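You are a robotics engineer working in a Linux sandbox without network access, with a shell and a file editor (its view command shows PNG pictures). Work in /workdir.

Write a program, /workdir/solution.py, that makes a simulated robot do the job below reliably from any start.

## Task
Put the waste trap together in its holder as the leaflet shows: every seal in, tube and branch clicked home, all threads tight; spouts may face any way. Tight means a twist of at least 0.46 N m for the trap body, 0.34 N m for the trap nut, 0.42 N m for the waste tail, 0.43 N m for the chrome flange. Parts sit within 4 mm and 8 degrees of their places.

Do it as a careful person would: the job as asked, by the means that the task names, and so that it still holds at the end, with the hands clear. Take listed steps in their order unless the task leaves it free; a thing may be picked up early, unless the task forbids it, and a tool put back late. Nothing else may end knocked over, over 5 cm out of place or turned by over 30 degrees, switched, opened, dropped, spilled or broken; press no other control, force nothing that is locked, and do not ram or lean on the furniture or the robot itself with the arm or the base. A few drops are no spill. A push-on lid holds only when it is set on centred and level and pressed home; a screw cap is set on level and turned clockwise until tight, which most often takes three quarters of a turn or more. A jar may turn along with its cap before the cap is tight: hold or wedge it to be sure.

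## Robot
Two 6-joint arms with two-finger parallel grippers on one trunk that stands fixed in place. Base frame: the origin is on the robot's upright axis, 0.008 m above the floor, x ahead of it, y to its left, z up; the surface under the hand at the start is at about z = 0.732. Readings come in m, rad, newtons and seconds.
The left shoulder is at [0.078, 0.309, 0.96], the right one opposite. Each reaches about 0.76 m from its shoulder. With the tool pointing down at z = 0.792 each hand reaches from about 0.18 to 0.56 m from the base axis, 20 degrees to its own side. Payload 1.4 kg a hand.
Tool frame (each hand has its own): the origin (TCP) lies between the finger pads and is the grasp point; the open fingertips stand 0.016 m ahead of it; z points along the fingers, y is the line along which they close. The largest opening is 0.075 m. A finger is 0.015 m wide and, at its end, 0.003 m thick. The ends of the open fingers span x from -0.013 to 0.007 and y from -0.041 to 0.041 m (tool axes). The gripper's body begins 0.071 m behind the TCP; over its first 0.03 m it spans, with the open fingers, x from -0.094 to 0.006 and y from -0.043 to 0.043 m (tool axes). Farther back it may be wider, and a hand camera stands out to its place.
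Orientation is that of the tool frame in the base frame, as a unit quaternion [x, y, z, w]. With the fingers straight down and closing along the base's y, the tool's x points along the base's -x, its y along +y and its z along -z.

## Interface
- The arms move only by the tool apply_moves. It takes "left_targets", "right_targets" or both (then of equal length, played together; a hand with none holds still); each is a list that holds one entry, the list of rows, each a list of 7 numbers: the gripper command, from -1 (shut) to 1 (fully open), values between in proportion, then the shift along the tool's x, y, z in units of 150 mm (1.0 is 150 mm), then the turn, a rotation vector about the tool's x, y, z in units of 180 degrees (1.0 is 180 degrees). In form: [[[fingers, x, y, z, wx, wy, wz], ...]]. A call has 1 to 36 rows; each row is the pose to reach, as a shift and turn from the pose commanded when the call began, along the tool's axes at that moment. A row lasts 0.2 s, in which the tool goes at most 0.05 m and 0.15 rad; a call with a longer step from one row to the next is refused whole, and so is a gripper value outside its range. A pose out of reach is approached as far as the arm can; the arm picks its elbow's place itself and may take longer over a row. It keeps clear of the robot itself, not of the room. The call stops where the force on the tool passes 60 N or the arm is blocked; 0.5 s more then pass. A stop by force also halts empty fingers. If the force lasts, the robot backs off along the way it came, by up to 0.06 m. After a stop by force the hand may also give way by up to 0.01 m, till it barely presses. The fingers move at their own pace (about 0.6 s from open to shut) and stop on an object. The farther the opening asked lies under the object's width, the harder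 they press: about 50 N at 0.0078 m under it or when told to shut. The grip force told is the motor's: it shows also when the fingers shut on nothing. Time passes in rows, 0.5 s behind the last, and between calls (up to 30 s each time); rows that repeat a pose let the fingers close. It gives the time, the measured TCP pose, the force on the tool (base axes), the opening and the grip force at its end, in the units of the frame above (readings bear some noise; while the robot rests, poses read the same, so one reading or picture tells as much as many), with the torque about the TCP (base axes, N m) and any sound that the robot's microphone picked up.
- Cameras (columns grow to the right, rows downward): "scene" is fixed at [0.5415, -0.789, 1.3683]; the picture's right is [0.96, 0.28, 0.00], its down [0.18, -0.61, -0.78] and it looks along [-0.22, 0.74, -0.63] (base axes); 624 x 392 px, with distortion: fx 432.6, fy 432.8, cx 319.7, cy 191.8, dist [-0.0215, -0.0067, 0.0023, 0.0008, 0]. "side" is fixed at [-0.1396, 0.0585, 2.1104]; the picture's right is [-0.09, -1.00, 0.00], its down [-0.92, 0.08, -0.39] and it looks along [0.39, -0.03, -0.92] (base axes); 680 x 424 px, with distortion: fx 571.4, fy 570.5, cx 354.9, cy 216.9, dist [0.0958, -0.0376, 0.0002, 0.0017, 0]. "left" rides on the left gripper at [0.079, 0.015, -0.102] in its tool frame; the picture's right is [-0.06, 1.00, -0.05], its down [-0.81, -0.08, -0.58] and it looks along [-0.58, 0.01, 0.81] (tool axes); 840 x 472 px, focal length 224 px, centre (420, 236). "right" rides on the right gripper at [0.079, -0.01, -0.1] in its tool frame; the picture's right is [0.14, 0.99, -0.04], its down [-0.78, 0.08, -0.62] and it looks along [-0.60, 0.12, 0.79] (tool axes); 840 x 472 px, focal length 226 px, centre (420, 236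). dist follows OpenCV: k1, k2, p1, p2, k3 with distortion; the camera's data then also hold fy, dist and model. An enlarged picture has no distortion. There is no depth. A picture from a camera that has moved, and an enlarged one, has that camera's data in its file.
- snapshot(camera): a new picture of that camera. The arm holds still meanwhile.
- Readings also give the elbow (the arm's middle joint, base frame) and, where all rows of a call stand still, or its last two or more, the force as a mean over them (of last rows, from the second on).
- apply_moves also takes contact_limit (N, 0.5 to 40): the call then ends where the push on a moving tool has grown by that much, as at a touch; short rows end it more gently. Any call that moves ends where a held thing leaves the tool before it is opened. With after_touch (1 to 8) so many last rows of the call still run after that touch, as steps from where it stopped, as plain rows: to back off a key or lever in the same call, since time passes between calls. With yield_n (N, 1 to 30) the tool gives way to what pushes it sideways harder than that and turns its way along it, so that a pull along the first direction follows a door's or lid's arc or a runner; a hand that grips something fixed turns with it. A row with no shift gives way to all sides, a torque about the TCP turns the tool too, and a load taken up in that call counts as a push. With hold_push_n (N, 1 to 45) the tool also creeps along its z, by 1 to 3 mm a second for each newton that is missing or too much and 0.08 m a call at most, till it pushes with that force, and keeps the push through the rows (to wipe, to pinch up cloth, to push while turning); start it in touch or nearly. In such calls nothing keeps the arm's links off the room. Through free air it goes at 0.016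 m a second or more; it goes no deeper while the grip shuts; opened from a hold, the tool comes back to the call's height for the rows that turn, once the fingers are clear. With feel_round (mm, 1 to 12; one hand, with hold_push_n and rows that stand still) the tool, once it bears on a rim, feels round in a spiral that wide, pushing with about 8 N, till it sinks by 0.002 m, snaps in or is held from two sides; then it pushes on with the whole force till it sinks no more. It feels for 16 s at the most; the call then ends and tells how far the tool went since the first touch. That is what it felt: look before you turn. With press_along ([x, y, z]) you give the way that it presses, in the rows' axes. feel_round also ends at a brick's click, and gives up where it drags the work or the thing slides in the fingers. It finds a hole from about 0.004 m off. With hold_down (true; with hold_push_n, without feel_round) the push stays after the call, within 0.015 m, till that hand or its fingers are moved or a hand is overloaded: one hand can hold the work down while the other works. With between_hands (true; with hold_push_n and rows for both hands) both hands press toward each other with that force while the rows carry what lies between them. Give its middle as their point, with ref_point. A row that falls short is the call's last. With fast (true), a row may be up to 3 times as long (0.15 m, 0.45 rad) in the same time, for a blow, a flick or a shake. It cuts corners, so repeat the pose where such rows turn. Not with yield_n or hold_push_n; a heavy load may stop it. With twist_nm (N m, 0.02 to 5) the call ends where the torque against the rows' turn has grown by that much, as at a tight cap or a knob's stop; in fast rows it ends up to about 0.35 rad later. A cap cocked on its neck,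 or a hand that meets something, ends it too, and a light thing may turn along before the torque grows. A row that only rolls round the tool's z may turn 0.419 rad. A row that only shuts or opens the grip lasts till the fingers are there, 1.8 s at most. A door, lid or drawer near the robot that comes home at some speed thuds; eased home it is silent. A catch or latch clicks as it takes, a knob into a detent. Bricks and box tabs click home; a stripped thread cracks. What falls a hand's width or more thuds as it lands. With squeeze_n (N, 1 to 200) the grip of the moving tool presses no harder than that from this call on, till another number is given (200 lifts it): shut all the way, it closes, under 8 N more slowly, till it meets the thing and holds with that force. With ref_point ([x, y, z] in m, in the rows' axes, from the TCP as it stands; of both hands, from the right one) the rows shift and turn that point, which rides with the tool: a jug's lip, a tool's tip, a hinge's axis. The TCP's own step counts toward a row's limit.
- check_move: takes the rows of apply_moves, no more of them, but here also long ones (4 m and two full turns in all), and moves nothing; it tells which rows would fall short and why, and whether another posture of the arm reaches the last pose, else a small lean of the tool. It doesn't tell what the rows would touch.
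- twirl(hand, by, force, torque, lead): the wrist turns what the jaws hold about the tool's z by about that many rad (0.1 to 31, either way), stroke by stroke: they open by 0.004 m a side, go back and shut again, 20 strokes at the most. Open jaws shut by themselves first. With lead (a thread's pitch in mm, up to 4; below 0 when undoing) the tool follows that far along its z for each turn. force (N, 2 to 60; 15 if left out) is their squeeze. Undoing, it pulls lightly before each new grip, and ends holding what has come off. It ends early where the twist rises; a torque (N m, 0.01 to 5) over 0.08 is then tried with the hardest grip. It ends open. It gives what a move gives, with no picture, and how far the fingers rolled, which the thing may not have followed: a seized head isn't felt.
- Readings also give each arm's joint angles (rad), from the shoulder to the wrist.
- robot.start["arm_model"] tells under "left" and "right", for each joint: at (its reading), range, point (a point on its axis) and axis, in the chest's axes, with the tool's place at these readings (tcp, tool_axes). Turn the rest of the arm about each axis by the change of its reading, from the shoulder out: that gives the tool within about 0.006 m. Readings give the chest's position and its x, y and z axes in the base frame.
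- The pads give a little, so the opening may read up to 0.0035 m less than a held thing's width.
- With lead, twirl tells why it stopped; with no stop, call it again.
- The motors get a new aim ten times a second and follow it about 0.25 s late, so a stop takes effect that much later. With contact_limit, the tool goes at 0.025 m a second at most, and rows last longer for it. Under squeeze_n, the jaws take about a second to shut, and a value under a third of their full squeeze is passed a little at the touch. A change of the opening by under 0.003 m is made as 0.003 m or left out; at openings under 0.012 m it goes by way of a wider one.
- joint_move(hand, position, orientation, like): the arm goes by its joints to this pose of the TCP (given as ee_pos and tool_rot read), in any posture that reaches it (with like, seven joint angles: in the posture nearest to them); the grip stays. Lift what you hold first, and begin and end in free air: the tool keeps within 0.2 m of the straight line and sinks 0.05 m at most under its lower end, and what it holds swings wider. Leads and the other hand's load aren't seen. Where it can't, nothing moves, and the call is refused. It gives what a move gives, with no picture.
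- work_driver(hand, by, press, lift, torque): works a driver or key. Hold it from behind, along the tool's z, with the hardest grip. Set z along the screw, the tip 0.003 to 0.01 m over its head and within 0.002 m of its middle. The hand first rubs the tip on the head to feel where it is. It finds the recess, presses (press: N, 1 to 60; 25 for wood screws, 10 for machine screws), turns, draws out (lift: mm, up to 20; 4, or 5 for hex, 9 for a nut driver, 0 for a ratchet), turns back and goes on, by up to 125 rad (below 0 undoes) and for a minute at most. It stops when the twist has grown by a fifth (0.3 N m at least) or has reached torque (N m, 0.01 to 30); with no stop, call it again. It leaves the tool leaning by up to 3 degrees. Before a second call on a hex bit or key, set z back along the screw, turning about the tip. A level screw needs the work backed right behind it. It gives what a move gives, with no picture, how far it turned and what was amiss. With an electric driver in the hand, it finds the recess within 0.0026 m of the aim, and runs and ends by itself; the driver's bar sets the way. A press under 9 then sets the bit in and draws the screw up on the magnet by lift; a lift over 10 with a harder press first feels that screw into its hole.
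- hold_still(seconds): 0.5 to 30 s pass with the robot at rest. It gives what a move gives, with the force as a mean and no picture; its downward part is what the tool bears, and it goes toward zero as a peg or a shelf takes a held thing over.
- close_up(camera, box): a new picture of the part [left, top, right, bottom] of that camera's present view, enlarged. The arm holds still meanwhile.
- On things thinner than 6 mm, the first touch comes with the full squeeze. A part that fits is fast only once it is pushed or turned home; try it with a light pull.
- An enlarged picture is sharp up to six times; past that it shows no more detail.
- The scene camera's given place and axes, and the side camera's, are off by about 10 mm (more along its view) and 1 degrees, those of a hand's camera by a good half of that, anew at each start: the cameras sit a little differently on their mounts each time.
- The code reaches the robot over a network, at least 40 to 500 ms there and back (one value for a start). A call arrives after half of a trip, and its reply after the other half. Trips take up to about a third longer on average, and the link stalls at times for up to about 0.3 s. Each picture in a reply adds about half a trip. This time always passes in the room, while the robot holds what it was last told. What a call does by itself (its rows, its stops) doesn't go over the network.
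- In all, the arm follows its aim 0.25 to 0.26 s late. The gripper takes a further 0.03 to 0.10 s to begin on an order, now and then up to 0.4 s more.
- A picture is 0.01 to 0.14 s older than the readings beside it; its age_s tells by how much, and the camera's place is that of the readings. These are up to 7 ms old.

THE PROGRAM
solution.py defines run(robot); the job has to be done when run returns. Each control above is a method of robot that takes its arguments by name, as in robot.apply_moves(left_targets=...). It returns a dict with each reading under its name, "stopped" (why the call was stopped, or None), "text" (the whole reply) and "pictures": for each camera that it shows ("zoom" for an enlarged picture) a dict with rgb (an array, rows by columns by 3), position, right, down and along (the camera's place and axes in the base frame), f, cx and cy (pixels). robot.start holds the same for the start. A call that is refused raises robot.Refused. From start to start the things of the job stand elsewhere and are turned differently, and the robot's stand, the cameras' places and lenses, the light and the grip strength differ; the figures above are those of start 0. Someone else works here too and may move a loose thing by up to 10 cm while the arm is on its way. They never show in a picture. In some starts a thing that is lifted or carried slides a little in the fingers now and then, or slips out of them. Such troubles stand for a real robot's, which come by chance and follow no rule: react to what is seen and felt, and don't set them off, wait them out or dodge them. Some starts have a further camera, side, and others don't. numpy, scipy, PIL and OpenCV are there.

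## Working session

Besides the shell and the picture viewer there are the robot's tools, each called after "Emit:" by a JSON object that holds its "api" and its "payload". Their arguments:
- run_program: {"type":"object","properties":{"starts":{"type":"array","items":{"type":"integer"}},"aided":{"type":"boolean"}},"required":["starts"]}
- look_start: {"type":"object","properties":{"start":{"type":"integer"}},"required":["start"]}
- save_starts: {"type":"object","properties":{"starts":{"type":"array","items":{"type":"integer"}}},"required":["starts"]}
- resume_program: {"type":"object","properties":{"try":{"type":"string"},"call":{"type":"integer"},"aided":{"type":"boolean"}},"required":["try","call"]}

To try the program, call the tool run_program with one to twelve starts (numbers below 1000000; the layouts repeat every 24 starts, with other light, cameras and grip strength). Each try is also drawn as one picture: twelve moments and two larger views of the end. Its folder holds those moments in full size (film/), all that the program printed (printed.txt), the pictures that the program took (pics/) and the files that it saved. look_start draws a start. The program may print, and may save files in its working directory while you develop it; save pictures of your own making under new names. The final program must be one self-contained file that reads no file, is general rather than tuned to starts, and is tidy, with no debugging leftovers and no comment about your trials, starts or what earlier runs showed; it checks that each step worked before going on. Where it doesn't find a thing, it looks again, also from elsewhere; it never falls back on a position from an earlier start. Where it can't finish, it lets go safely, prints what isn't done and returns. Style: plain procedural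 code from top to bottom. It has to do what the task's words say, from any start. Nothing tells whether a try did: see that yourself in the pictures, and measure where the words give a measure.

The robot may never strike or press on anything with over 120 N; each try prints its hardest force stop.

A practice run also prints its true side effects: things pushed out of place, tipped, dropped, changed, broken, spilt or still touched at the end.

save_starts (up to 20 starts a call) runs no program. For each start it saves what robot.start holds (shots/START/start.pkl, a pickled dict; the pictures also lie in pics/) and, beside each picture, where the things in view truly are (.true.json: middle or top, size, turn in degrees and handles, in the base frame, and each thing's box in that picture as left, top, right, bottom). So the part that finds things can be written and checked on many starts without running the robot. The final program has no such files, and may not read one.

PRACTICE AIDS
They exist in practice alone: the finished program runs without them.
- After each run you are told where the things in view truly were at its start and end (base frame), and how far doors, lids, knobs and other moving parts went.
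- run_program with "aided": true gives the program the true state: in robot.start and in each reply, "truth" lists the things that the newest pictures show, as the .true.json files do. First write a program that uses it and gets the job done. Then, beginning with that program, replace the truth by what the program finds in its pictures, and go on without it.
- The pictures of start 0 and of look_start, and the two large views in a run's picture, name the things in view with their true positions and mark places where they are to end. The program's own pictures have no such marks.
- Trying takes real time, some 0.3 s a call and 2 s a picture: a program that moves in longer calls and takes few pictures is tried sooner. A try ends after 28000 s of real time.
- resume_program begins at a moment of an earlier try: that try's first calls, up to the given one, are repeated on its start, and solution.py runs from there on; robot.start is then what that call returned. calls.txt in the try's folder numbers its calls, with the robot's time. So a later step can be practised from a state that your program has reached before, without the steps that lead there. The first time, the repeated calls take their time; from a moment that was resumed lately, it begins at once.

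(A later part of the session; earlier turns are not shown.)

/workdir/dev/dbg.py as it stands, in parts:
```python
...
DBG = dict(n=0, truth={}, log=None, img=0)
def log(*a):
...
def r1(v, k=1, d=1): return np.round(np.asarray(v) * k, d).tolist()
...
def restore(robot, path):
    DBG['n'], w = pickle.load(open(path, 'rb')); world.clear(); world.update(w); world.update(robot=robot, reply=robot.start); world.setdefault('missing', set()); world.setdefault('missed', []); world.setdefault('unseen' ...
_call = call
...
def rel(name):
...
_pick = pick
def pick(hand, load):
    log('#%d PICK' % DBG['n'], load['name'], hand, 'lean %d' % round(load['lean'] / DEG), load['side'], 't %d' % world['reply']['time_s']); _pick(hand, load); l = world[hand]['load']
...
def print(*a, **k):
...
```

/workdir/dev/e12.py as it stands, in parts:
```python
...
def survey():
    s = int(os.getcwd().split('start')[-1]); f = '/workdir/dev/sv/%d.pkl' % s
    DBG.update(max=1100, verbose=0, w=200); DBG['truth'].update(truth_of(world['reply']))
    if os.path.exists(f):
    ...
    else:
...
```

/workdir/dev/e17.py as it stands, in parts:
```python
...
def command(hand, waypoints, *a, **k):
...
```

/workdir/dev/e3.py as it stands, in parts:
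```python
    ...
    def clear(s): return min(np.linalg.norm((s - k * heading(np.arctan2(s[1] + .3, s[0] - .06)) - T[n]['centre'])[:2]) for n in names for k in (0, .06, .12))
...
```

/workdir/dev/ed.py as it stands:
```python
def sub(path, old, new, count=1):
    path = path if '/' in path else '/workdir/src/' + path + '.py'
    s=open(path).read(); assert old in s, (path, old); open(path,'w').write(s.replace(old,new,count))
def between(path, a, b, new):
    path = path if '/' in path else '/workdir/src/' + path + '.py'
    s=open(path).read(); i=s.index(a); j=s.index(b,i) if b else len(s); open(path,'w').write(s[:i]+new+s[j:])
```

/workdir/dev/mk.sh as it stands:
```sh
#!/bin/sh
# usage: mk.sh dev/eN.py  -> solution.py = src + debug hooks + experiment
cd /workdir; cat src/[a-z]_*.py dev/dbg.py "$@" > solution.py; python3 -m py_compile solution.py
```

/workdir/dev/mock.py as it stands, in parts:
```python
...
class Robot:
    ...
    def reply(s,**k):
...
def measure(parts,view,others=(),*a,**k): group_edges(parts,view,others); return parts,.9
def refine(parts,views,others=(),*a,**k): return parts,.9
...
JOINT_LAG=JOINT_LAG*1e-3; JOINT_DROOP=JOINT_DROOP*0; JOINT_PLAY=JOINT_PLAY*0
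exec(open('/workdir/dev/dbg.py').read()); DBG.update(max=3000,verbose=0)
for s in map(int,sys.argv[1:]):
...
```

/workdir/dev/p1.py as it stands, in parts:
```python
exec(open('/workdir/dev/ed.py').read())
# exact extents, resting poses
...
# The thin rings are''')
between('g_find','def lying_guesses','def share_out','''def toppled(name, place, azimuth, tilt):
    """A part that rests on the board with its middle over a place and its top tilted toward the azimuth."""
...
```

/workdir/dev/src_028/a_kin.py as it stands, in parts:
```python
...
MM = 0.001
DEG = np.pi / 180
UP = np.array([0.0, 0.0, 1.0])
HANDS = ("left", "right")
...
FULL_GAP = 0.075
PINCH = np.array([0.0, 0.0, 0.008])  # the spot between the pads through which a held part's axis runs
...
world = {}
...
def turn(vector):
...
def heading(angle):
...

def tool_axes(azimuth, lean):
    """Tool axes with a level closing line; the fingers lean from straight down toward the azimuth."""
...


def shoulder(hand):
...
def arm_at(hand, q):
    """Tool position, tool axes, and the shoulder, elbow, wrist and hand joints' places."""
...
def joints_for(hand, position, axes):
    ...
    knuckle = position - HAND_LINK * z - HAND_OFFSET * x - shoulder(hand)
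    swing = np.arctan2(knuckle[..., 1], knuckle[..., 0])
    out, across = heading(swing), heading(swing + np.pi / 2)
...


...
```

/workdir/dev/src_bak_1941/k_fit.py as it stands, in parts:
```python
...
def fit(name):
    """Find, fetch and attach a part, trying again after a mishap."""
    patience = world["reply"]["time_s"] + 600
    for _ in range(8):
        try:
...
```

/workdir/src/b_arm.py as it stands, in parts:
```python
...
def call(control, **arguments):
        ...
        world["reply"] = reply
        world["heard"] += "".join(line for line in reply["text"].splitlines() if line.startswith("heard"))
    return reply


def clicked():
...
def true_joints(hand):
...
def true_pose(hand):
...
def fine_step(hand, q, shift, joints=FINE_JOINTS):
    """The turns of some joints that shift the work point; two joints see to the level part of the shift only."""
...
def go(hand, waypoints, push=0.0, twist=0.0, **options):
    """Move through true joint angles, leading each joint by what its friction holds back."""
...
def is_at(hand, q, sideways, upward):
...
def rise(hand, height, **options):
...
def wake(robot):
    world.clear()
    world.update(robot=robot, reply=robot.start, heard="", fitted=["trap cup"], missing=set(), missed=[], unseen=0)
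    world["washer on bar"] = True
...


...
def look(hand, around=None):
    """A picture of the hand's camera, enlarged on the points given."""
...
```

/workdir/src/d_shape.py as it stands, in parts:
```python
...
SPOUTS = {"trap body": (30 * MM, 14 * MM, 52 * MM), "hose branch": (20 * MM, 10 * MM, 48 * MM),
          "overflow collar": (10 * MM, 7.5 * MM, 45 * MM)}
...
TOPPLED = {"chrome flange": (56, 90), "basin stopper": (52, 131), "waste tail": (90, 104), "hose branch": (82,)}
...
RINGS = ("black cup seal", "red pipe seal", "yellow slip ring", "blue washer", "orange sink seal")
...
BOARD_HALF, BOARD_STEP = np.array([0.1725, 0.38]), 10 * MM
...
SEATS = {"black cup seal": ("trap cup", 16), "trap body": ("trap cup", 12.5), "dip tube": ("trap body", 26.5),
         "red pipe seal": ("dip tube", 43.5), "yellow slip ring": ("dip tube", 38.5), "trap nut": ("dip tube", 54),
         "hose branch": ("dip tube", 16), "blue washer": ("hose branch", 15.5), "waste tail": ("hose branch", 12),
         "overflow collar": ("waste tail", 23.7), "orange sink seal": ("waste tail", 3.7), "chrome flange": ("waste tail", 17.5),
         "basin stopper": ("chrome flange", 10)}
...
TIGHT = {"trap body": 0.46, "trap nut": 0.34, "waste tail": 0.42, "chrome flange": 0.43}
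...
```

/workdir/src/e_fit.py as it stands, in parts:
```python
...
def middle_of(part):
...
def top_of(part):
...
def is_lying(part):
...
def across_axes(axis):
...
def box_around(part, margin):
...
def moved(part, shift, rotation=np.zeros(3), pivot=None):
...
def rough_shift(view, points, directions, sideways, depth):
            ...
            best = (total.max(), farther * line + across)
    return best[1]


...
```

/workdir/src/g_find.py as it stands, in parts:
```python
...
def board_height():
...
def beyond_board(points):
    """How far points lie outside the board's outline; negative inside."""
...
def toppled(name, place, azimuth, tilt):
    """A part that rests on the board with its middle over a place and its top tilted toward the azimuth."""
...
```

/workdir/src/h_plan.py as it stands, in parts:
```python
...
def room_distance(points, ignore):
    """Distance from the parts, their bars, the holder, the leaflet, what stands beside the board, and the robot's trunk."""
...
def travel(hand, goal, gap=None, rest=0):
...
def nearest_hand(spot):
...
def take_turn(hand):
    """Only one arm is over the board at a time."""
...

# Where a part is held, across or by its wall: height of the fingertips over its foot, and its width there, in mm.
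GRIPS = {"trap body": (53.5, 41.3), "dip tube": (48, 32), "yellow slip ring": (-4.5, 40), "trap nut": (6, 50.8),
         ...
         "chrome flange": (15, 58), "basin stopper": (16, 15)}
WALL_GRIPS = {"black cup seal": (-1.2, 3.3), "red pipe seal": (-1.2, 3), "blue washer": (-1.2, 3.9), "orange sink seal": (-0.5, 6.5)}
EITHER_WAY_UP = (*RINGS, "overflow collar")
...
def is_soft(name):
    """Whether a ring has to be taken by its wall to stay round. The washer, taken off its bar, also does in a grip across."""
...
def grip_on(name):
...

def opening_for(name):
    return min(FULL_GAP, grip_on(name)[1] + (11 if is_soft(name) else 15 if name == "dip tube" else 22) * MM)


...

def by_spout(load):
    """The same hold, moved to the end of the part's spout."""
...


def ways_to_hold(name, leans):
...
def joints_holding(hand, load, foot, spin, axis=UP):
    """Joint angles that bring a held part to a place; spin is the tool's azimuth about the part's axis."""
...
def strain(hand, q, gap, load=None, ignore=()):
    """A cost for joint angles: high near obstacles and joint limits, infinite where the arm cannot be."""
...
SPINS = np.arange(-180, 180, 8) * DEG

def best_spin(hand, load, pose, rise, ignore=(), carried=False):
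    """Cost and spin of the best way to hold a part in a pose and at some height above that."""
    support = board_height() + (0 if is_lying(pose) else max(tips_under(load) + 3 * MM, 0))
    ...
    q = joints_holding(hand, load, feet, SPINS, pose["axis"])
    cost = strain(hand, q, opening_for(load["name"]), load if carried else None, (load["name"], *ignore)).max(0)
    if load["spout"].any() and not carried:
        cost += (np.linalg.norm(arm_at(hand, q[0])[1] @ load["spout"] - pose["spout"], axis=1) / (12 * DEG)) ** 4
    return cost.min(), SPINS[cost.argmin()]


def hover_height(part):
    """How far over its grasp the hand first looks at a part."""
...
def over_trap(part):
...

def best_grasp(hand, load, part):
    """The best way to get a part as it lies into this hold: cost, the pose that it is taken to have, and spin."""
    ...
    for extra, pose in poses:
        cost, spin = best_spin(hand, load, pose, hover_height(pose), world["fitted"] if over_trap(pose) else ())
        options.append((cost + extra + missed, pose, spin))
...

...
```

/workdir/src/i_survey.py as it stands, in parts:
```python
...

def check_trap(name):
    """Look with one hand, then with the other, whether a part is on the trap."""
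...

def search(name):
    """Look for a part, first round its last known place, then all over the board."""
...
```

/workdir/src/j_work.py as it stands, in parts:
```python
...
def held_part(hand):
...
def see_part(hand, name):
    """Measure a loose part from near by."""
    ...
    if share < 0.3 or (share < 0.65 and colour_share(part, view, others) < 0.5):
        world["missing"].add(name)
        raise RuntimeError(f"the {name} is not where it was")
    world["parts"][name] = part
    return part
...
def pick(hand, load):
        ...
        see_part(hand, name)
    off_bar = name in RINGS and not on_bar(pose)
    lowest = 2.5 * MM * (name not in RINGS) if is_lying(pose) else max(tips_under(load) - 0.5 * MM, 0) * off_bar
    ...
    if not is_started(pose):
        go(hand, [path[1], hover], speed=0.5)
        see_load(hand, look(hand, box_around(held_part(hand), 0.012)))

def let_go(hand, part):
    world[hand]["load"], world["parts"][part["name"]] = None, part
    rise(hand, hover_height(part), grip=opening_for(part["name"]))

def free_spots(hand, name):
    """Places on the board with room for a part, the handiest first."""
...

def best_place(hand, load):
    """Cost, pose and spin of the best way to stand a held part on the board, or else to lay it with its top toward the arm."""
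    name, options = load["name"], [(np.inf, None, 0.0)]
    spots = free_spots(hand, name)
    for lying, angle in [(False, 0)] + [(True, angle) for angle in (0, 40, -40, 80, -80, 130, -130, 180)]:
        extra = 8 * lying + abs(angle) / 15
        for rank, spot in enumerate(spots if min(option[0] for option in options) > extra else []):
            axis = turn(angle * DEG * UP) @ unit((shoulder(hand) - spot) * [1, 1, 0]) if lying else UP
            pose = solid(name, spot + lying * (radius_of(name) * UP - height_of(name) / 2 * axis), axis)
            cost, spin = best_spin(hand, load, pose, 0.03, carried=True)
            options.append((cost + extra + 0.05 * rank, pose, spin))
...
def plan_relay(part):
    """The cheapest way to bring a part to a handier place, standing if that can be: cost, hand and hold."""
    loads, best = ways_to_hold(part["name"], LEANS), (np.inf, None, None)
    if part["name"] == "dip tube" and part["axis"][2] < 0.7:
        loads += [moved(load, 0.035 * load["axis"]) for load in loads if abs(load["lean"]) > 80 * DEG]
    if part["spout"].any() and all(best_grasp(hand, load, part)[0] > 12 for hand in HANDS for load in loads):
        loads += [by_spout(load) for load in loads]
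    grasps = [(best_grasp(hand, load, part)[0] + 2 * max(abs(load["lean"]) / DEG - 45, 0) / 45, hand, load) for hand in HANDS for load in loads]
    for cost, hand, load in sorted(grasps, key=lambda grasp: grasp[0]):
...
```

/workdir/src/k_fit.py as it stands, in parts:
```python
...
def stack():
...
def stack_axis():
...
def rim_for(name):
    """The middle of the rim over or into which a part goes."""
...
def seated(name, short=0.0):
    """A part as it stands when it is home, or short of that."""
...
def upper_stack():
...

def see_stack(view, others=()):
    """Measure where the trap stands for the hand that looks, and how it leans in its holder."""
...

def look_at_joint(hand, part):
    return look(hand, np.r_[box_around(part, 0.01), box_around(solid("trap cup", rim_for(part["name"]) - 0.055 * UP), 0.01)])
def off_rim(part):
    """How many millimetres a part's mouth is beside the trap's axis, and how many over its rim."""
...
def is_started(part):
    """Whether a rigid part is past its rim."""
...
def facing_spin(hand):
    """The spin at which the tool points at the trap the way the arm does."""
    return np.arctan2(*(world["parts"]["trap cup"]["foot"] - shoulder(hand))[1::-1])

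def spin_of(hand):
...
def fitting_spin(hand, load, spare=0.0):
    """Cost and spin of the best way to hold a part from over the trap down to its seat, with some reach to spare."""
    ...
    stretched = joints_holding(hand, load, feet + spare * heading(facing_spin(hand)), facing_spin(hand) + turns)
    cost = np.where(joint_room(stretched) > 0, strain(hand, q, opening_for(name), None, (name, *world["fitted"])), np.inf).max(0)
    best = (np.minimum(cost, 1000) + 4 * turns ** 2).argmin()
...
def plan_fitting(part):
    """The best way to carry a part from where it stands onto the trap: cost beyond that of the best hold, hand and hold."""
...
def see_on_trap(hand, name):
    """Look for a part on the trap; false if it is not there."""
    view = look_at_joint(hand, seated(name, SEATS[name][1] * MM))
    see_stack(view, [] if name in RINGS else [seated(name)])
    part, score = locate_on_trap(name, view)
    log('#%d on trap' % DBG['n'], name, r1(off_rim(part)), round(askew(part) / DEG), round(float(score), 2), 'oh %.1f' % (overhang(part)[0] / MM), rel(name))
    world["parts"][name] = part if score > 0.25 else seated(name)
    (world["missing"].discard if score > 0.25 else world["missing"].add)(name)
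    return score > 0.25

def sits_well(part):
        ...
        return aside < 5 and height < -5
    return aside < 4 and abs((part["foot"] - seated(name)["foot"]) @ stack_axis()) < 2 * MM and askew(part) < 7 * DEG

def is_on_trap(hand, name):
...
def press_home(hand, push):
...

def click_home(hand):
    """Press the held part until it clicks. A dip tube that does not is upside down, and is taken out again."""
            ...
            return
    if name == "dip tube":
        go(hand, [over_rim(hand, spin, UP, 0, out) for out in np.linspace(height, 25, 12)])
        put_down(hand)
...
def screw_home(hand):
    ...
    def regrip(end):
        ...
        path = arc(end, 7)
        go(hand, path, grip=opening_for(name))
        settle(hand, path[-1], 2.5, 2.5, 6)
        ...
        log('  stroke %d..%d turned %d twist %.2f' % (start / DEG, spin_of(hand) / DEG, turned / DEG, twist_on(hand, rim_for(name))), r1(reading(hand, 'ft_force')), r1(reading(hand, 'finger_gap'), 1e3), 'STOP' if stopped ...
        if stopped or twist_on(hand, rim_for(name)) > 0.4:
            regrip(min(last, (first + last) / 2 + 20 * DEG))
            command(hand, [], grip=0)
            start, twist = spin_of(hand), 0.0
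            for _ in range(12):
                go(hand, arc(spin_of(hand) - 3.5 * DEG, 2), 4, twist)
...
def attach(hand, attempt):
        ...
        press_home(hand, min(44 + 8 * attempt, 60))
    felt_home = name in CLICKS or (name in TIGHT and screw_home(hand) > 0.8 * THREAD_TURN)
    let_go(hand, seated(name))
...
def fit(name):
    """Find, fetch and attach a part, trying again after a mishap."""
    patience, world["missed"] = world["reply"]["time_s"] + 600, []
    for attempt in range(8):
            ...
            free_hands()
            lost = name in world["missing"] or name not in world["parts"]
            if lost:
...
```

View /workdir/dev/a.png

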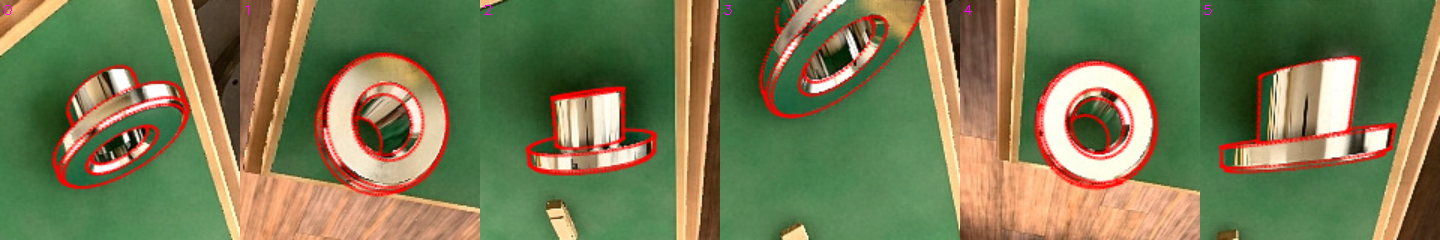

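```bash
cd /workdir && cat > dev/p2.py <<'E'
exec(open('/workdir/dev/ed.py').read())
# sounds
sub('b_arm','''        world["heard"] += "".join(line for line in reply["text"].splitlines() if line.startswith("heard"))
''','''    sounds = "".join(line for line in reply["text"].splitlines() if line.startswith("heard"))
    world.update(heard=world["heard"] + sounds, popped=world["popped"] or "pop" in sounds)
''')
sub('b_arm','''heard="", fitted=["trap cup"], missing=set(), missed=[], unseen=0)''','''heard="", popped=False, tipped=False, fitted=["trap cup"], missing=set(),
                 missed=[], refuted=[])''')
# holds by the foot
sub('h_plan','''WALL_GRIPS =''','''FOOT_GRIPS = {"trap body": (13, 59), "dip tube": (22, 32), "trap nut": (18, 50.8), "hose branch": (9, 41), "waste tail": (16, 51),
              "chrome flange": (15, 30.8), "basin stopper": (8, 22.8)}
WALL_GRIPS =''')
sub('h_plan','# Where a part is held, across or by its wall:','# Where a part is held, across its top, across its foot or by its wall:\n#')
sub('h_plan','''def by_spout(load):''','''def by_foot(load):
    """The same hold, moved to the part's foot."""
    height, width = np.multiply(FOOT_GRIPS[load["name"]], MM)
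    height += 8 * MM * np.cos(load["lean"]) - 6.6 * MM * abs(np.sin(load["lean"]))
    return dict(load, foot=PINCH - height * load["axis"], width=width)


def by_spout(load):''')
sub('h_plan','''def opening_for(name):
    return min(FULL_GAP, grip_on(name)[1] + (11 if is_soft(name) else 15 if name == "dip tube" else 22) * MM)''',
'''def opening_for(load):
    return min(FULL_GAP, load["width"] + (11 if load["side"] else 15 if load["name"] == "dip tube" else 22) * MM)''')
sub('h_plan','opening_for(load["name"])','opening_for(load)')
sub('h_plan','''ignore=(), carried=False):
    """Cost and spin of the best way to hold a part in a pose and at some height above that."""''','''ignore=(), carried=False, staying=False):
    """Cost and spin of the best way to hold a part in a pose and at some height above that.

    With staying, the way in which the hand already stands over it is favoured.
    """''')
sub('h_plan','''    return cost.min(), SPINS[cost.argmin()]''','''    if staying:
        cost -= 2 * np.exp(-(np.abs(q[2] - true_joints(hand)).max(1) / 0.4) ** 2)
    return cost.min(), SPINS[cost.argmin()]''')
sub('h_plan','def best_grasp(hand, load, part):','def best_grasp(hand, load, part, staying=False):')
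sub('h_plan','''if over_trap(pose) else ())''','''if over_trap(pose) else (), staying=staying)''')
sub('j_work','''    if part["name"] == "dip tube" and part["axis"][2] < 0.7:
        loads += [moved(load, 0.035 * load["axis"]) for load in loads if abs(load["lean"]) > 80 * DEG]
''','''    if part["name"] in FOOT_GRIPS:
        loads = ([load for load in loads if part["name"] == "dip tube" or -56 * DEG < load["lean"] < 101 * DEG]
                 + [by_foot(load) for load in loads if not -124 * DEG < load["lean"] < 79 * DEG])
''')
between('j_work','def pick(hand, load):','    off_bar =','''def hover_over(hand, load):
    """Bring the open fingers over a loose part, as it is seen from there. Returns its pose, the spin and the joint angles."""
    for looked in range(5):
        cost, pose, spin = best_grasp(hand, load, world["parts"][load["name"]], staying=looked > 0)
        if cost == np.inf:
            break
        hover = joints_holding(hand, load, pose["foot"] + hover_height(pose) * UP, spin, pose["axis"])
        if looked and is_at(hand, hover, 16, 16) and np.abs(hover - true_joints(hand))[4:].max() < 18 * DEG:
            return pose, spin, hover
        travel(hand, hover, opening_for(load), rest=1)
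        see_part(hand, load["name"])
    world["missed"].append((hand, load["side"], load["lean"]))
    raise RuntimeError(f"the {load['name']} cannot be gripped as planned")


def lift_off(hand, grasp, clear, hover):
    """Lift what was gripped. A ring that jams on its bar comes free when it is pushed the way the fingers point."""
    load = world[hand]["load"]
    for ahead in (3 * MM, 12 * MM):
        go(hand, [clear + fine_step(hand, clear, ahead * true_pose(hand)[1][:, 2] * [1, 1, 0]), hover], speed=0.5)
        if load["name"] not in RINGS or is_at(hand, hover, 25, 22):
            return
        go(hand, [clear, grasp], speed=0.5)
    world["missed"].append((hand, load["side"], load["lean"]))
    let_go(hand, held_part(hand))
    raise RuntimeError(f"the {load['name']} sticks fast")


def pick(hand, load):
    """Take a loose part into the given hold, and lift it unless it is already started on the trap."""
    name = load["name"]
    take_turn(hand)
    pose, spin, hover = hover_over(hand, load)
''')
sub('j_work','grip=opening_for(name))','grip=opening_for(load))')
sub('j_work','''        go(hand, [path[1], hover], speed=0.5)
''','''        lift_off(hand, path[-1], path[1], hover)
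''')
sub('j_work','''    world[hand]["load"], world["parts"][part["name"]] = None, part
    rise(hand, hover_height(part), grip=opening_for(part["name"]))''','''    opening = opening_for(world[hand]["load"])
    world[hand]["load"], world["parts"][part["name"]] = None, part
    rise(hand, hover_height(part), grip=opening)''')
sub('j_work','''        world["missing"].add(name)
        raise RuntimeError(f"the {name} is not where it was")''','''        world["missing"].add(name)
        world["refuted"].append(world["parts"][name])
        raise RuntimeError(f"the {name} is not where it was")''')
sub('i_survey','''    log('  guesses\'''','''    for guess in guesses:
        guess["score"] *= 0.7 ** sum(np.linalg.norm(guess["foot"] - wrong["foot"]) < 6 * MM and guess["axis"] @ wrong["axis"] > 0.95
                                     for wrong in world["refuted"])
    log('  guesses\'''')
between('i_survey','def check_trap','def search','''def hover_over_trap(hand, name, spare=0.0):
    """Bring an empty hand over the place of a part on the trap, if it gets there with some reach to spare."""
    (cost, spin), load = min(((fitting_spin(hand, load, spare), load) for load in ways_to_hold(name, range(20, 61, 10))),
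                             key=lambda option: option[0][0] + option[1]["lean"])
    if cost < np.inf:
        take_turn(hand)
        travel(hand, joints_holding(hand, load, rim_for(name) + 0.04 * UP, spin), FULL_GAP, rest=1)
    return cost < np.inf


def check_trap(name):
    """Look with one hand, then with the other, whether a part is on the trap."""
    for hand in HANDS:
        if hover_over_trap(hand, name):
            if is_on_trap(hand, name):
                return True
            del world["parts"][name]
    return False


''')
between('k_fit','def see_stack','def look_at_joint','''def move_stack(seen):
    """Take the whole trap to stand as one of its parts is seen to."""
    known = world["parts"][seen["name"]]
    shift, rotation = middle_of(seen) - middle_of(known), np.cross(known["axis"], seen["axis"])
    world["parts"].update({part["name"]: moved(part, shift, rotation, middle_of(known)) for part in stack()})


def see_stack(view, others=()):
    """Measure where the trap stands for the hand that looks, and how it leans in its holder."""
    pivot = middle_of(upper_stack()[-1])
    righted = [moved(part, 0, 0.5 * np.cross(stack_axis(), UP), pivot) for part in upper_stack()]
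    found, share = measure(righted, view, others, 12 * MM, 10 * MM, 1 * DEG)
    world["tipped"] = share < (0.18 if np.linalg.norm(middle_of(found[-1]) - pivot) < 5 * MM else 0.27)
    if world["tipped"]:
        raise RuntimeError("the trap does not stand as it did")
    move_stack(found[-1])


def right_trap(name):
    """Find the trap again and, if it has tipped in its holder, take it by its top and stand it upright."""
    upper, foot = upper_stack(), world["parts"]["trap cup"]["foot"]
    tilts = [0 * UP] + [angle * DEG * way for angle in (7, 10, 13) for way in heading(np.arange(16) * np.pi / 8)]
    for hand in sorted(HANDS, key=lambda hand: hand != nearest_hand(foot)) * 2:
        if not hover_over_trap(hand, name, 0.035):
            continue
        view = look(hand, np.concatenate([box_around(part, 0.035) for part in upper]))
        guesses = [measure([moved(part, 0, np.cross(stack_axis(), UP) + tilt, foot) for part in upper], view, (), 0.025, 0.02, 4 * DEG)[0]
                   for tilt in tilts]
        found, share = max((refine(guess, [view], tilt_spread=4 * DEG) for guess in guesses), key=lambda result: result[1])
        top = max(found, key=lambda part: top_of(part)[2])
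        if share < 0.3:
            continue
        if top["axis"][2] > np.cos(4 * DEG):
            return move_stack(top)
        axes = true_pose(hand)[1]
        grasp = top_of(top) - 8 * MM * top["axis"] - axes @ PINCH
        go(hand, [joints_for(hand, grasp + height * MM * UP, axes) for height in (45, 10, 3, 0)], speed=0.4)
        turns = turn(np.outer([0.2, 0.5, 0.8, 1, 1], np.cross(top["axis"], UP)))
        go(hand, joints_for(hand, foot + turns @ (grasp - foot), turns @ axes), [0, 0, 0, 1, 2], grip=0)
        rise(hand, 0.045, grip=FULL_GAP)
    raise RuntimeError("the trap is not upright in its holder")


''')
sub('k_fit','''            return move_stack(top)
''','''            move_stack(top)
            world["tipped"] = False
            return
''')
sub('k_fit','strain(hand, q, opening_for(name), None','strain(hand, q, opening_for(load), None')
sub('k_fit','go(hand, path, grip=opening_for(name))','go(hand, path, grip=opening_for(hold))')
sub('k_fit','''    view = look_at_joint(hand, seated(name, SEATS[name][1] * MM))
''','''    view = look_at_joint(hand, seated(name, SEATS[name][1] * MM))
    world["missing"].add(name)
    world["parts"][name] = seated(name)
''')
sub('k_fit','''    world["parts"][name] = part if score > 0.25 else seated(name)
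    (world["missing"].discard if score > 0.25 else world["missing"].add)(name)
''','''    if score > 0.25:
        world["missing"].discard(name)
        world["parts"][name] = part
''')
sub('k_fit','''    return aside < 4 and abs(''','''    if name == "basin stopper" and world["popped"]:
        return False
    return aside < 4 and abs(''')
between('k_fit','def click_home','    if name == "dip tube":\n        go(','''def press_to_click(hand):
    """Press on the held part, harder each time, until there is a click; false if none comes."""
    world["heard"] = ""
    for push in (20, 34, 46, 54, 60):
        press_home(hand, push)
        if clicked():
            break
    return clicked()


def mend_click(hand):
    """If a click joint was heard to come apart, press it home again by way of the held part, provided that this bears on it."""
    if world["popped"] and world[hand]["load"]["name"] in ("hose branch", "waste tail", "chrome flange", "basin stopper"):
        world["popped"] = False
        press_to_click(hand)


def click_home(hand):
    """Click the held part home. A dip tube that does not click is upside down, and is taken out again."""
    name, spin, height = world[hand]["load"]["name"], spin_of(hand), off_rim(held_part(hand))[1]
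    if press_to_click(hand):
        return
''')
sub('k_fit','''        if stopped or twist_on(hand, rim_for(name)) > 0.4:
''','''        stiff = stopped or twist_on(hand, rim_for(name)) > 0.4
        mend_click(hand)
        if stiff:
''')
sub('k_fit','''    command(hand, [], grip=0)
    raise RuntimeError(f"the {name} does not get tight")''','''    command(hand, [], grip=0)
    world["popped"] |= "hose branch" in world["fitted"]  # a branch that is not clicked home turns along
    raise RuntimeError(f"the {name} does not get tight")''')
sub('k_fit','''    felt_home =''','''    if name not in TIGHT:
        mend_click(hand)
    felt_home =''')
sub('k_fit','''    patience, world["missed"] = world["reply"]["time_s"] + 600, []''','''    patience = world["reply"]["time_s"] + 600
    world.update(missed=[], refuted=[])''')
sub('k_fit','''            lost = name in''','''            if world["tipped"]:
                right_trap(name)
            lost = name in''')
sub('/workdir/dev/dbg.py',"world.setdefault('unseen', 0)","world.setdefault('tipped', False); world.setdefault('popped', False); world.setdefault('refuted', [])")
E
python3 dev/p2.py; grep -n 'opening_for\|unseen' src/*.py; cat dev/mock.py
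```

```text
src/h_plan.py:148:def opening_for(load):
src/h_plan.py:218:    cost = strain(hand, q, opening_for(load), load if carried else None, (load["name"], *ignore)).max(0)
src/j_work.py:175:        travel(hand, hover, opening_for(load), rest=1)
src/j_work.py:209:        rise(hand, 0.03, grip=opening_for(load))
src/j_work.py:220:    opening = opening_for(world[hand]["load"])
src/k_fit.py:126:    cost = np.where(joint_room(stretched) > 0, strain(hand, q, opening_for(load), None, (name, *world["fitted"])), np.inf).max(0)
src/k_fit.py:387:        go(hand, path, grip=opening_for(hold))
# offline smoke test: perfect kinematics, vision stubbed.  mock.py start
exec(open('/workdir/dev/ld.py').read())
os.makedirs('/tmp/mock',exist_ok=True); os.chdir('/tmp/mock')
class Robot:
    class Refused(Exception): pass
    def __init__(s):
        s.pose={h:list(arm_at(h,world[h]['aim'])[:2]) for h in HANDS}; s.gap={h:.05 for h in HANDS}; s.t=0; s.turned=0; s.pics=0; s.n=0; s.name=None
    def reply(s,**k):
        r=dict(time_s=s.t,stopped=None,text='heard: snap' if s.name in CLICKS and world['left']['load'] is None and s.n%5==0 or s.name in CLICKS and s.n%7==0 else '',pictures={},truth=[dict(name='trap cup',centre=[0,0,0],foot_top_z=[0,0],tilt=0,yaw=0)])
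        for h in HANDS:
            r.update({h+'_ee_pos':s.pose[h][0],h+'_tool_rot':Rotation.from_matrix(s.pose[h][1]).as_quat(),h+'_ft_force':[0,0,2],h+'_ft_torque':[0,0,1.0*(s.turned>15)],h+'_gripper_force':0,h+'_joint angles':[0]*7,
                      h+'_finger_gap':max(s.gap[h],grip_on(s.name)[1]-.001 if s.name else 0)})
        s.n+=1; return dict(r,**k)
    def apply_moves(s,**k):
        for h in HANDS:
            if h+'_targets' in k:
                rows=np.array(k[h+'_targets'][0]); assert 1<=len(rows)<=36 and np.isfinite(rows).all() and np.abs(rows[:,0]).max()<=1+1e-12,rows
                p0,R0=s.pose[h]; p,R=p0,R0
                for r in rows:
                    p1,R1=p0+R0@r[1:4]*.15,R0@turn(r[4:]*np.pi)
                    assert np.linalg.norm(p1-p)<=.05 and np.linalg.norm(turn_vector(R1@R.T))<=.15,(np.linalg.norm(p1-p),np.linalg.norm(turn_vector(R1@R.T)))
                    if 'twist_nm' in k: s.turned-=turn_vector(R1@R.T)[2]
                    p,R=p1,R1
                s.pose[h]=[p,R]; s.gap[h]=(rows[-1,0]+1)/2*.075; s.t+=.2*len(rows)+.7
        return s.reply()
    def pic(s,h):
        p,R=s.pose[h]; place,frame=world[h]['mount']; A=R@frame; s.pics+=1; s.t+=.3
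        return dict(rgb=np.zeros((472,840,3),np.uint8),f=224,cx=420,cy=236,position=p+R@place,right=A[:,0],down=A[:,1],along=A[:,2])
    def snapshot(s,camera): return dict(pictures={camera:s.pic(camera)})
    def close_up(s,camera,box): return dict(pictures={'zoom':s.pic(camera)})
    def joint_move(s,hand,position,orientation,like): return s.reply()
    def hold_still(s,seconds): s.t+=seconds; return s.reply()
def measure(parts,view,others=(),*a,**k): group_edges(parts,view,others); return parts,.9
def refine(parts,views,others=(),*a,**k): return parts,.9
_cs=colour_share
def colour_share(*a): _cs(*a); return 1.
_lr=locate_ring
def locate_ring(p,*a): return p[0],.9
JOINT_LAG=JOINT_LAG*1e-3; JOINT_DROOP=JOINT_DROOP*0; JOINT_PLAY=JOINT_PLAY*0
exec(open('/workdir/dev/dbg.py').read()); DBG.update(max=3000,verbose=0)
for s in map(int,sys.argv[1:]):
    found(s); world.update(fitted=['trap cup'],missing=set(),heard='',missed=[],unseen=0); world['washer on bar']=True
    for h in HANDS: world[h].update(lead=0.,play=0.,stopped=True,aim=park_joints(h))
    R=world['robot']=Robot(); world['reply']=R.reply(); DBG['calls']=0; out=[]
    for name in SEATS:
        R.name,R.turned=name,0; t0,n0,p0,c0=R.t,R.n,R.pics,time.process_time()
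        try: fit(name)
        except RuntimeError as e: _print('ERR',e); world['parts'][name]=seated(name); world['fitted'].append(name)
        out.append('%s %ds %dc %dp cpu%d'%(name.split()[0],R.t-t0,R.n-n0,R.pics-p0,time.process_time()-c0))
    _print(s,'total',int(R.t),R.n,R.pics,out)
```

```bash
cd /workdir && sed -i "s/missed=\[\],unseen=0)/missed=[],tipped=False,popped=False,refuted=[])/; s/return dict(pictures={camera/return dict(text='',pictures={camera/; s/return dict(pictures={'zoom/return dict(text='',pictures={'zoom/" dev/mock.py && python3 dev/mock.py 0 5 && cat > dev/e18.py <<'E'
START = int(os.getcwd().split('start')[-1]) if 'start' in os.getcwd() else -1
ORDER = [48, 50, 52, 53, 55, 59, 60, 62, 63, 64, 65, 70]
J = ORDER.index(START) if START in ORDER else START
_call2 = call
def call(control, **a):
    if DBG.pop('drop', None) and control == 'apply_moves':
        key = [k for k in a if k.endswith('_targets')][0]; rows = a[key][0]
        k = max(2, int(len(rows) * np.random.default_rng(START + DBG['n']).uniform(0.3, 0.65))); rows = [list(r) for r in rows[:k + 1]]
        for r in rows[k - 1:]: r[0] = 1.0
        r = _call2(control, **{key: [rows]}); r['stopped'] = 'test drop'; log('#%d TEST drop from' % DBG['n'], r1(true_pose(key[:-8])[0] - board_height() * UP, 1e3, 0)); return r
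    return _call2(control, **a)
_attach = attach
def attach(hand, attempt):
    n = world[hand]['load']['name']
    if (list(SEATS).index(n) + J) % 3 == 0 and ('d', n) not in DBG: DBG['d', n] = DBG['drop'] = 1
    _attach(hand, attempt)
_screw_home = screw_home
def screw_home(hand):
    if (J, world[hand]['load']['name']) in [(0, 'waste tail'), (1, 'chrome flange'), (5, 'waste tail')] and 'pop' not in DBG:
        DBG['pop'] = world['popped'] = True; log('TEST pop')
    return _screw_home(hand)
_let_go = let_go
def let_go(hand, part):
    if (J, part['name']) in [(2, 'waste tail'), (3, 'hose branch'), (7, 'chrome flange'), (10, 'overflow collar')] and 'tip' not in DBG and is_started(part):
        DBG['tip'] = 1; p, A = true_pose(hand); foot = world['parts']['trap cup']['foot']; T = turn(np.outer([0.3, 0.6, 1, 1], 15 * DEG * heading(facing_spin(hand) + J * 1.3 + 2.2)))
        go(hand, joints_for(hand, foot + T @ (p - foot) + 0.008 * UP, T @ A)); log('#%d TEST tip' % DBG['n'], rel(part['name']))
    _let_go(hand, part)
_right_trap = right_trap
def right_trap(name):
    log('#%d RIGHT' % DBG['n'], DBG['truth']['trap cup']['tilt']); _right_trap(name); log('#%d RIGHTED' % DBG['n'], DBG['truth']['trap cup']['tilt'])
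_search = search
def search(name):
    try: _search(name)
    finally:
        t = DBG['truth'].get(name); p = world['parts'].get(name); c = np.array(t['centre']) - DBG['truth']['trap cup']['centre'] + middle_of(world['parts']['trap cup'])
        log('#%d SEARCHED' % DBG['n'], name, 'true', r1(c, 1e3, 0), 'tilt', t['tilt'], 'beyond %.0f' % (beyond_board(c) / MM), 'found', p and (r1(middle_of(p) - c, 1e3, 0), round(np.arccos(p['axis'][2].clip(-1, 1)) / DEG)))
E
sed -i 's/max=1100/max=1400/' dev/e12.py; sh dev/mk.sh dev/e12.py dev/e18.py
```

```text
0 total 676 256 81 ['black 19s 11c 7p cpu0', 'trap 97s 28c 5p cpu1', 'dip 62s 31c 10p cpu2', 'red 24s 11c 7p cpu0', 'yellow 28s 16c 6p cpu0', 'trap 105s 32c 6p cpu1', 'hose 25s 12c 5p cpu0', 'blue 26s 12c 6p cpu0', 'waste 111s 35c 5p cpu1', 'overflow 27s 14c 6p cpu0', 'orange 18s 10c 7p cpu0', 'chrome 104s 31c 5p cpu1', 'basin 24s 12c 6p cpu0']
5 total 711 290 90 ['black 19s 11c 7p cpu0', 'trap 94s 28c 5p cpu1', 'dip 59s 29c 12p cpu2', 'red 18s 10c 7p cpu0', 'yellow 22s 15c 6p cpu0', 'trap 102s 34c 6p cpu1', 'hose 21s 11c 5p cpu0', 'blue 53s 29c 10p cpu1', 'waste 104s 34c 5p cpu1', 'overflow 58s 31c 9p cpu1', 'orange 19s 10c 7p cpu0', 'chrome 109s 35c 5p cpu1', 'basin 25s 12c 6p cpu0']
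```

```bash
cd /workdir && cat > dev/u7.py <<'E'
exec(open('/workdir/dev/ld.py').read())
rng=np.random.default_rng(int(sys.argv[2])); run=sys.argv[1]
cks=sorted([int(f.split('ck')[-1][:-4]) for f in glob.glob(f'/workdir/runs/{run}/ck*.pkl')])
for ck in cks[:-1]:
    world.clear(); world.update(pickle.load(open(f'/workdir/runs/{run}/ck{ck}.pkl','rb'))[1]); world['missed']=[]
    name=list(SEATS)[len(world['fitted'])-1]
    if name in RINGS: continue
    for tilt in [180,*TOPPLED.get(name,[90])]*2:
        if tilt==180 and name in EITHER_WAY_UP: continue
        while 1:
            b=world['board']; spot=b['centre']+b['axes']@np.r_[rng.uniform(-BOARD_HALF+.02,BOARD_HALF-.02),0]
            if room_distance(spot[None]+.01*UP,[name])[0]>.04: break
        p=toppled(name,spot,rng.uniform(0,6.28),tilt*DEG)
        if name in SPOUTS: p['spout']=across_axes(p['axis'])[0]*rng.choice([-1,1])
        out=[]; t=time.time()
        for k in range(5):
            world['parts'][name]=p; c,h,l=plan_fitting(p)
            if c<4.5: out.append('fit %.1f'%c); break
            c2,h,l=plan_relay(p)
            if c<c2+2: out.append('fit %.1f'%c); break
            if c2==np.inf: out.append('INF'); break
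            g,pose,spin=best_grasp(h,l,p); A=arm_at(h,joints_holding(h,l,pose['foot'],spin,pose['axis']))[1]; l=dict(l,spout=p['spout']@A); del world['parts'][name]
            c3,p,spin=best_place(h,l)
            if c3==np.inf: out.append('NOPLACE'); break
            p['spout']=arm_at(h,joints_holding(h,l,p['foot'],spin,p['axis']))[1]@l['spout']
            out.append('%s%d/%d g%.0f p%.0f%s'%(h[0],l['lean']/DEG,l['width']/MM,g,c3,'L' if is_lying(p) else ''))
        print(name.split()[1],tilt,np.round(spot[:2],2),out,'%.0fs'%(time.time()-t))
E
(python3 dev/u7.py 041_start25 0 > /tmp/a.txt 2>&1 &  python3 dev/u7.py 041_start10 1 > /tmp/b.txt 2>&1; wait); cat /tmp/a.txt /tmp/b.txt | sed "s/'//g"
```

```text
body 180 [0.59 0.09] [NOPLACE] 2s
body 90 [ 0.57 -0.31] [r85/41 g1 p14L, r45/41 g0 p0, fit 0.1] 4s
body 180 [0.7  0.04] [NOPLACE] 0s
body 90 [ 0.46 -0.32] [r54/41 g0 p0, fit 0.1] 1s
tube 180 [ 0.65 -0.19] [r-125/32 g0 p14L, r-55/32 g1 p0, fit 0.0] 3s
tube 90 [ 0.47 -0.14] [r65/32 g1 p0, fit 0.0] 3s
tube 180 [0.42 0.01] [r-125/32 g0 p14L, r-55/32 g1 p0, fit 0.0] 11s
tube 90 [ 0.56 -0.29] [r95/32 g0 p14L, r-59/32 g1 p1, fit 0.0] 5s
nut 180 [ 0.66 -0.12] [r-130/50 g3 p14L, r50/50 g0 p0, fit 0.0] 2s
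nut 90 [0.62 0.07] [l125/50 g0 p15L, l45/50 g1 p0, fit 0.0] 4s
nut 180 [0.42 0.21] [r-130/50 g1 p14L, r50/50 g0 p0, fit 0.0] 4s
nut 90 [ 0.64 -0.34] [r119/50 g0 p14L, r-40/50 g1 p0, fit 0.0] 3s
branch 180 [0.68 0.15] [l-125/41 g0 p14L, l50/41 g0 p0, fit 0.0] 1s
branch 82 [0.42 0.12] [r-29/41 g0 p0, fit 0.0] 1s
branch 180 [0.41 0.11] [r-125/41 g0 p14L, r45/41 g0 p0, fit 0.0] 5s
branch 82 [ 0.39 -0.16] [l-35/41 g0 p1, fit 0.1] 1s
tail 180 [ 0.68 -0.04] [INF] 0s
tail 90 [ 0.53 -0.22] [r-45/38 g0 p0, fit 0.0] 1s
tail 104 [0.64 0.01] [l140/51 g1 p17L, l90/38 g0 p14L, l-45/38 g0 p1, fit 0.0] 8s
tail 180 [ 0.42 -0.12] [r-125/51 g0 p14L, r50/38 g0 p0, fit 0.0] 5s
tail 90 [ 0.37 -0.15] [l54/38 g2 p0, fit 0.0] 3s
tail 104 [ 0.56 -0.24] [r-55/38 g0 p2, fit 0.0] 2s
collar 90 [ 0.63 -0.35] [r-40/51 g2 p0, fit 0.0] 2s
collar 90 [0.58 0.27] [l52/51 g5 p3, fit 0.0] 4s
flange 180 [ 0.45 -0.23] [r-130/30 g0 p14L, r45/58 g0 p0, fit 0.0] 3s
flange 56 [0.53 0.29] [l45/58 g0 p0, fit 0.0] 1s
flange 90 [0.64 0.04] [l125/30 g1 p15L, l-50/58 g1 p1, fit 0.0] 5s
flange 180 [0.69 0.09] [l-130/30 g0 p14L, l45/58 g0 p0, fit 0.0] 1s
flange 56 [0.61 0.08] [l52/58 g2 p0, fit 0.0] 2s
flange 90 [0.54 0.23] [l-40/58 g0 p0, fit 0.0] 1s
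stopper 180 [ 0.53 -0.29] [r-125/22 g0 p14L, r50/15 g0 p0, fit 0.0] 3s
stopper 52 [ 0.69 -0.04] [l100/15 g8 p14L, l-45/15 g0 p1, fit 0.0] 2s
stopper 131 [0.66 0.26] [INF] 0s
stopper 180 [ 0.56 -0.29] [r-125/22 g0 p14L, r50/15 g0 p0, fit 0.0] 3s
stopper 52 [0.61 0.26] [l70/15 g0 p14L, r-45/15 g0 p0, fit 0.0] 3s
stopper 131 [ 0.42 -0.14] [l100/22 g0 p14L, l-45/15 g0 p1, fit 0.0] 7s
body 180 [0.42 0.4 ] [l-125/59 g0 p17L, l45/41 g0 p0, fit 0.0] 4s
body 90 [0.45 0.04] [l-55/41 g5 p1, fit 0.0] 3s
body 180 [0.68 0.39] [l-125/59 g0 p14L, l-45/41 g1 p0, fit 0.0] 2s
body 90 [0.66 0.07] [l90/41 g3 p14L, l59/41 g1 p0, fit 0.0] 3s
tube 180 [ 0.53 -0.11] [r-125/32 g0 p14L, l-45/32 g0 p0, fit 0.0] 7s
tube 90 [0.62 0.19] [l-90/32 g2 p8L, l-45/32 g0 p0, fit 0.0] 5s
tube 180 [ 0.4  -0.23] [r-125/32 g0 p14L, l-45/32 g0 p0, fit 0.0] 7s
tube 90 [0.64 0.33] [l-40/32 g3 p0, fit 0.0] 1s
nut 180 [ 0.42 -0.28] [r-130/50 g0 p14L, r45/50 g1 p0, fit 0.0] 3s
nut 90 [0.59 0.3 ] [l-45/50 g2 p1, fit 0.0] 2s
nut 180 [0.41 0.06] [r-130/50 g0 p14L, r45/50 g1 p0, fit 0.0] 5s
nut 90 [0.38 0.2 ] [r-45/50 g5 p1, fit 0.0] 5s
branch 180 [0.63 0.34] [l-125/41 g0 p14L, l56/41 g1 p0, fit 0.0] 3s
branch 82 [ 0.58 -0.14] [r65/41 g1 p1, fit 0.0] 2s
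branch 180 [ 0.35 -0.09] [r-125/41 g0 p14L, r45/41 g1 p0, fit 0.0] 5s
branch 82 [0.59 0.17] [l-35/41 g0 p0, fit 0.0] 1s
tail 180 [0.63 0.16] [l-130/51 g0 p14L, l50/38 g1 p0, fit 0.0] 2s
tail 90 [0.44 0.43] [l75/38 g0 p14L, l50/38 g1 p0, fit 0.0] 4s
tail 104 [ 0.42 -0.23] [r58/38 g1 p0, fit 0.0] 2s
tail 180 [0.6 0.2] [l-130/51 g0 p14L, l50/38 g1 p0, fit 0.0] 4s
tail 90 [ 0.58 -0.03] [l-45/38 g0 p0, fit 0.0] 1s
tail 104 [ 0.41 -0.08] [r58/38 g1 p0, fit 0.0] 2s
collar 90 [0.67 0.26] [l50/51 g6 p4, fit 0.2] 2s
collar 90 [0.56 0.37] [l-35/51 g5 p0, fit 0.1] 1s
flange 180 [ 0.5  -0.14] [r-130/30 g0 p14L, r45/58 g0 p0, fit 0.0] 3s
flange 56 [ 0.65 -0.01] [r90/58 g2 p14L, r45/58 g0 p0, fit 0.0] 2s
flange 90 [ 0.6  -0.21] [r52/58 g1 p0, fit 0.0] 1s
flange 180 [ 0.41 -0.  ] [r-130/30 g0 p14L, r45/58 g0 p0, fit 0.0] 5s
flange 56 [0.66 0.15] [l-50/58 g3 p1, fit 0.0] 1s
flange 90 [ 0.51 -0.07] [l-45/58 g0 p0, fit 0.0] 1s
stopper 180 [ 0.63 -0.16] [r-125/22 g0 p14L, r50/15 g0 p0, fit 0.0] 2s
stopper 52 [ 0.58 -0.04] [r20/15 g0 p0, fit 0.0] 1s
stopper 131 [ 0.47 -0.02] [r-125/22 g0 p14L, r50/15 g0 p0, fit 0.0] 2s
stopper 180 [0.37 0.07] [r-125/22 g0 p14L, r50/15 g0 p0, fit 0.0] 5s
stopper 52 [ 0.48 -0.14] [r45/15 g0 p0, fit 0.0] 1s
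stopper 131 [ 0.36 -0.06] [l100/22 g0 p14L, l-45/15 g1 p0, fit 0.0] 8s
```

```bash
cd /workdir && cat > dev/p3.py <<'E'
exec(open('/workdir/dev/ed.py').read())
between('j_work','def best_place','            cost, spin = best_spin(hand, load, pose, 0.03','''def best_place(hand, load):
    """Cost, pose and spin of the best way to put a held part on the board: upright, else with its top toward the arm, else on its top."""
    name, options = load["name"], [(np.inf, None, 0.0)]
    spots, lying = free_spots(hand, name), max(TOPPLED.get(name, [90])[0], 80)
    ways = [(0, 0, 0)] + [(8 + abs(angle) / 15, lying, angle) for angle in (0, 40, -40, 80, -80, 130, -130, 180)] + [(30, 180, 0)]
    for extra, tilt, angle in ways:
        for rank, spot in enumerate(spots if min(option[0] for option in options) > extra else []):
            pose = toppled(name, spot, azimuth_of(shoulder(hand) - spot) + angle * DEG, tilt * DEG)
''')
sub('a_kin','def tool_axes','''def azimuth_of(vector):
    return np.arctan2(vector[..., 1], vector[..., 0])


def tool_axes''')
sub('a_kin','np.arctan2(knuckle[..., 1], knuckle[..., 0])','azimuth_of(knuckle)')
sub('k_fit','np.arctan2(*(world["parts"]["trap cup"]["foot"] - shoulder(hand))[1::-1])','azimuth_of(world["parts"]["trap cup"]["foot"] - shoulder(hand))')
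between('j_work','    grasps = [(best_grasp','    return best\n','''    grasps = [(*best_grasp(hand, load, part), hand, load) for hand in HANDS for load in loads]
    for cost, pose, spin, hand, load in sorted(grasps, key=lambda grasp: grasp[0] + abs(grasp[4]["lean"])):
        cost += 2 * max(abs(load["lean"]) / DEG - 45, 0) / 45
        if cost < best[0]:
            axes = arm_at(hand, joints_holding(hand, load, pose["foot"], spin, pose["axis"]))[1]
            cost += best_place(hand, dict(load, spout=part["spout"] @ axes))[0]
            best = min(best, (cost, hand, load), key=lambda option: option[0])
''')
E
python3 dev/p3.py; (python3 dev/u7.py 041_start25 0 > /tmp/a.txt 2>&1 &  python3 dev/u7.py 041_start23 2 > /tmp/b.txt 2>&1; wait); cat /tmp/a.txt /tmp/b.txt | sed "s/'//g" | grep -E 'body|INF|NOPL|p3[0-9]|flange 180|stopper 1|Error|[0-9][0-9]s'
```

```text
body 180 [0.59 0.09] [r-125/59 g0 p14L, r-45/41 g1 p0, fit 0.0] 3s
body 90 [ 0.57 -0.31] [r85/41 g1 p14L, r45/41 g0 p0, fit 0.1] 4s
body 180 [0.7  0.04] [l-125/59 g1 p30, r-125/59 g0 p14L, r-45/41 g1 p0, fit 0.0] 8s
body 90 [ 0.46 -0.32] [r54/41 g0 p0, fit 0.1] 1s
tube 180 [0.42 0.01] [r-125/32 g0 p14L, r-55/32 g1 p0, fit 0.0] 14s
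tail 180 [ 0.68 -0.04] [INF] 0s
flange 180 [ 0.45 -0.23] [r-125/30 g2 p14L, r45/58 g0 p0, fit 0.0] 5s
flange 180 [0.69 0.09] [l-125/30 g4 p15L, l45/58 g0 p0, fit 0.0] 2s
stopper 180 [ 0.53 -0.29] [r-125/22 g0 p15L, r45/15 g0 p0, fit 0.0] 5s
stopper 131 [0.66 0.26] [INF] 0s
stopper 180 [ 0.56 -0.29] [r-125/22 g0 p15L, r45/15 g0 p0, fit 0.0] 4s
stopper 131 [ 0.42 -0.14] [l100/22 g0 p14L, r-29/15 g0 p0, fit 0.0] 9s
body 180 [0.5  0.17] [l-125/59 g0 p14L, l52/41 g0 p0, fit 0.0] 4s
body 90 [0.49 0.36] [l-40/41 g0 p0, fit 0.0] 1s
body 180 [0.53 0.18] [r-125/59 g1 p14L, r-45/41 g1 p0, fit 0.1] 4s
body 90 [0.39 0.21] [l-45/41 g0 p0, fit 0.0] 1s
flange 180 [0.38 0.04] [l-125/30 g2 p14L, l45/58 g0 p0, fit 0.0] 7s
flange 180 [ 0.64 -0.14] [r-130/30 g0 p16L, r45/58 g0 p0, fit 0.0] 3s
stopper 180 [0.65 0.2 ] [l-125/22 g0 p16L, l45/15 g0 p0, fit 0.0] 3s
stopper 131 [0.39 0.27] [l90/22 g0 p14L, l45/15 g0 p0, fit 0.0] 6s
stopper 180 [ 0.62 -0.13] [r-125/22 g0 p15L, r45/15 g0 p0, fit 0.0] 4s
stopper 131 [0.39 0.2 ] [l90/22 g0 p14L, l45/15 g0 p0, fit 0.0] 10s
```

```bash
cd /workdir && python3 dev/mock.py 2 | cut -c1-200 && sh dev/mk.sh dev/e12.py dev/e18.py
```

```text
2 total 641 247 83 ['black 19s 11c 7p cpu0', 'trap 96s 28c 5p cpu1', 'dip 55s 29c 12p cpu5', 'red 18s 10c 7p cpu0', 'yellow 22s 15c 6p cpu0', 'trap 106s 34c 6p cpu1', 'hose 28s 14c 5p cpu0', 'blue 25s
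```

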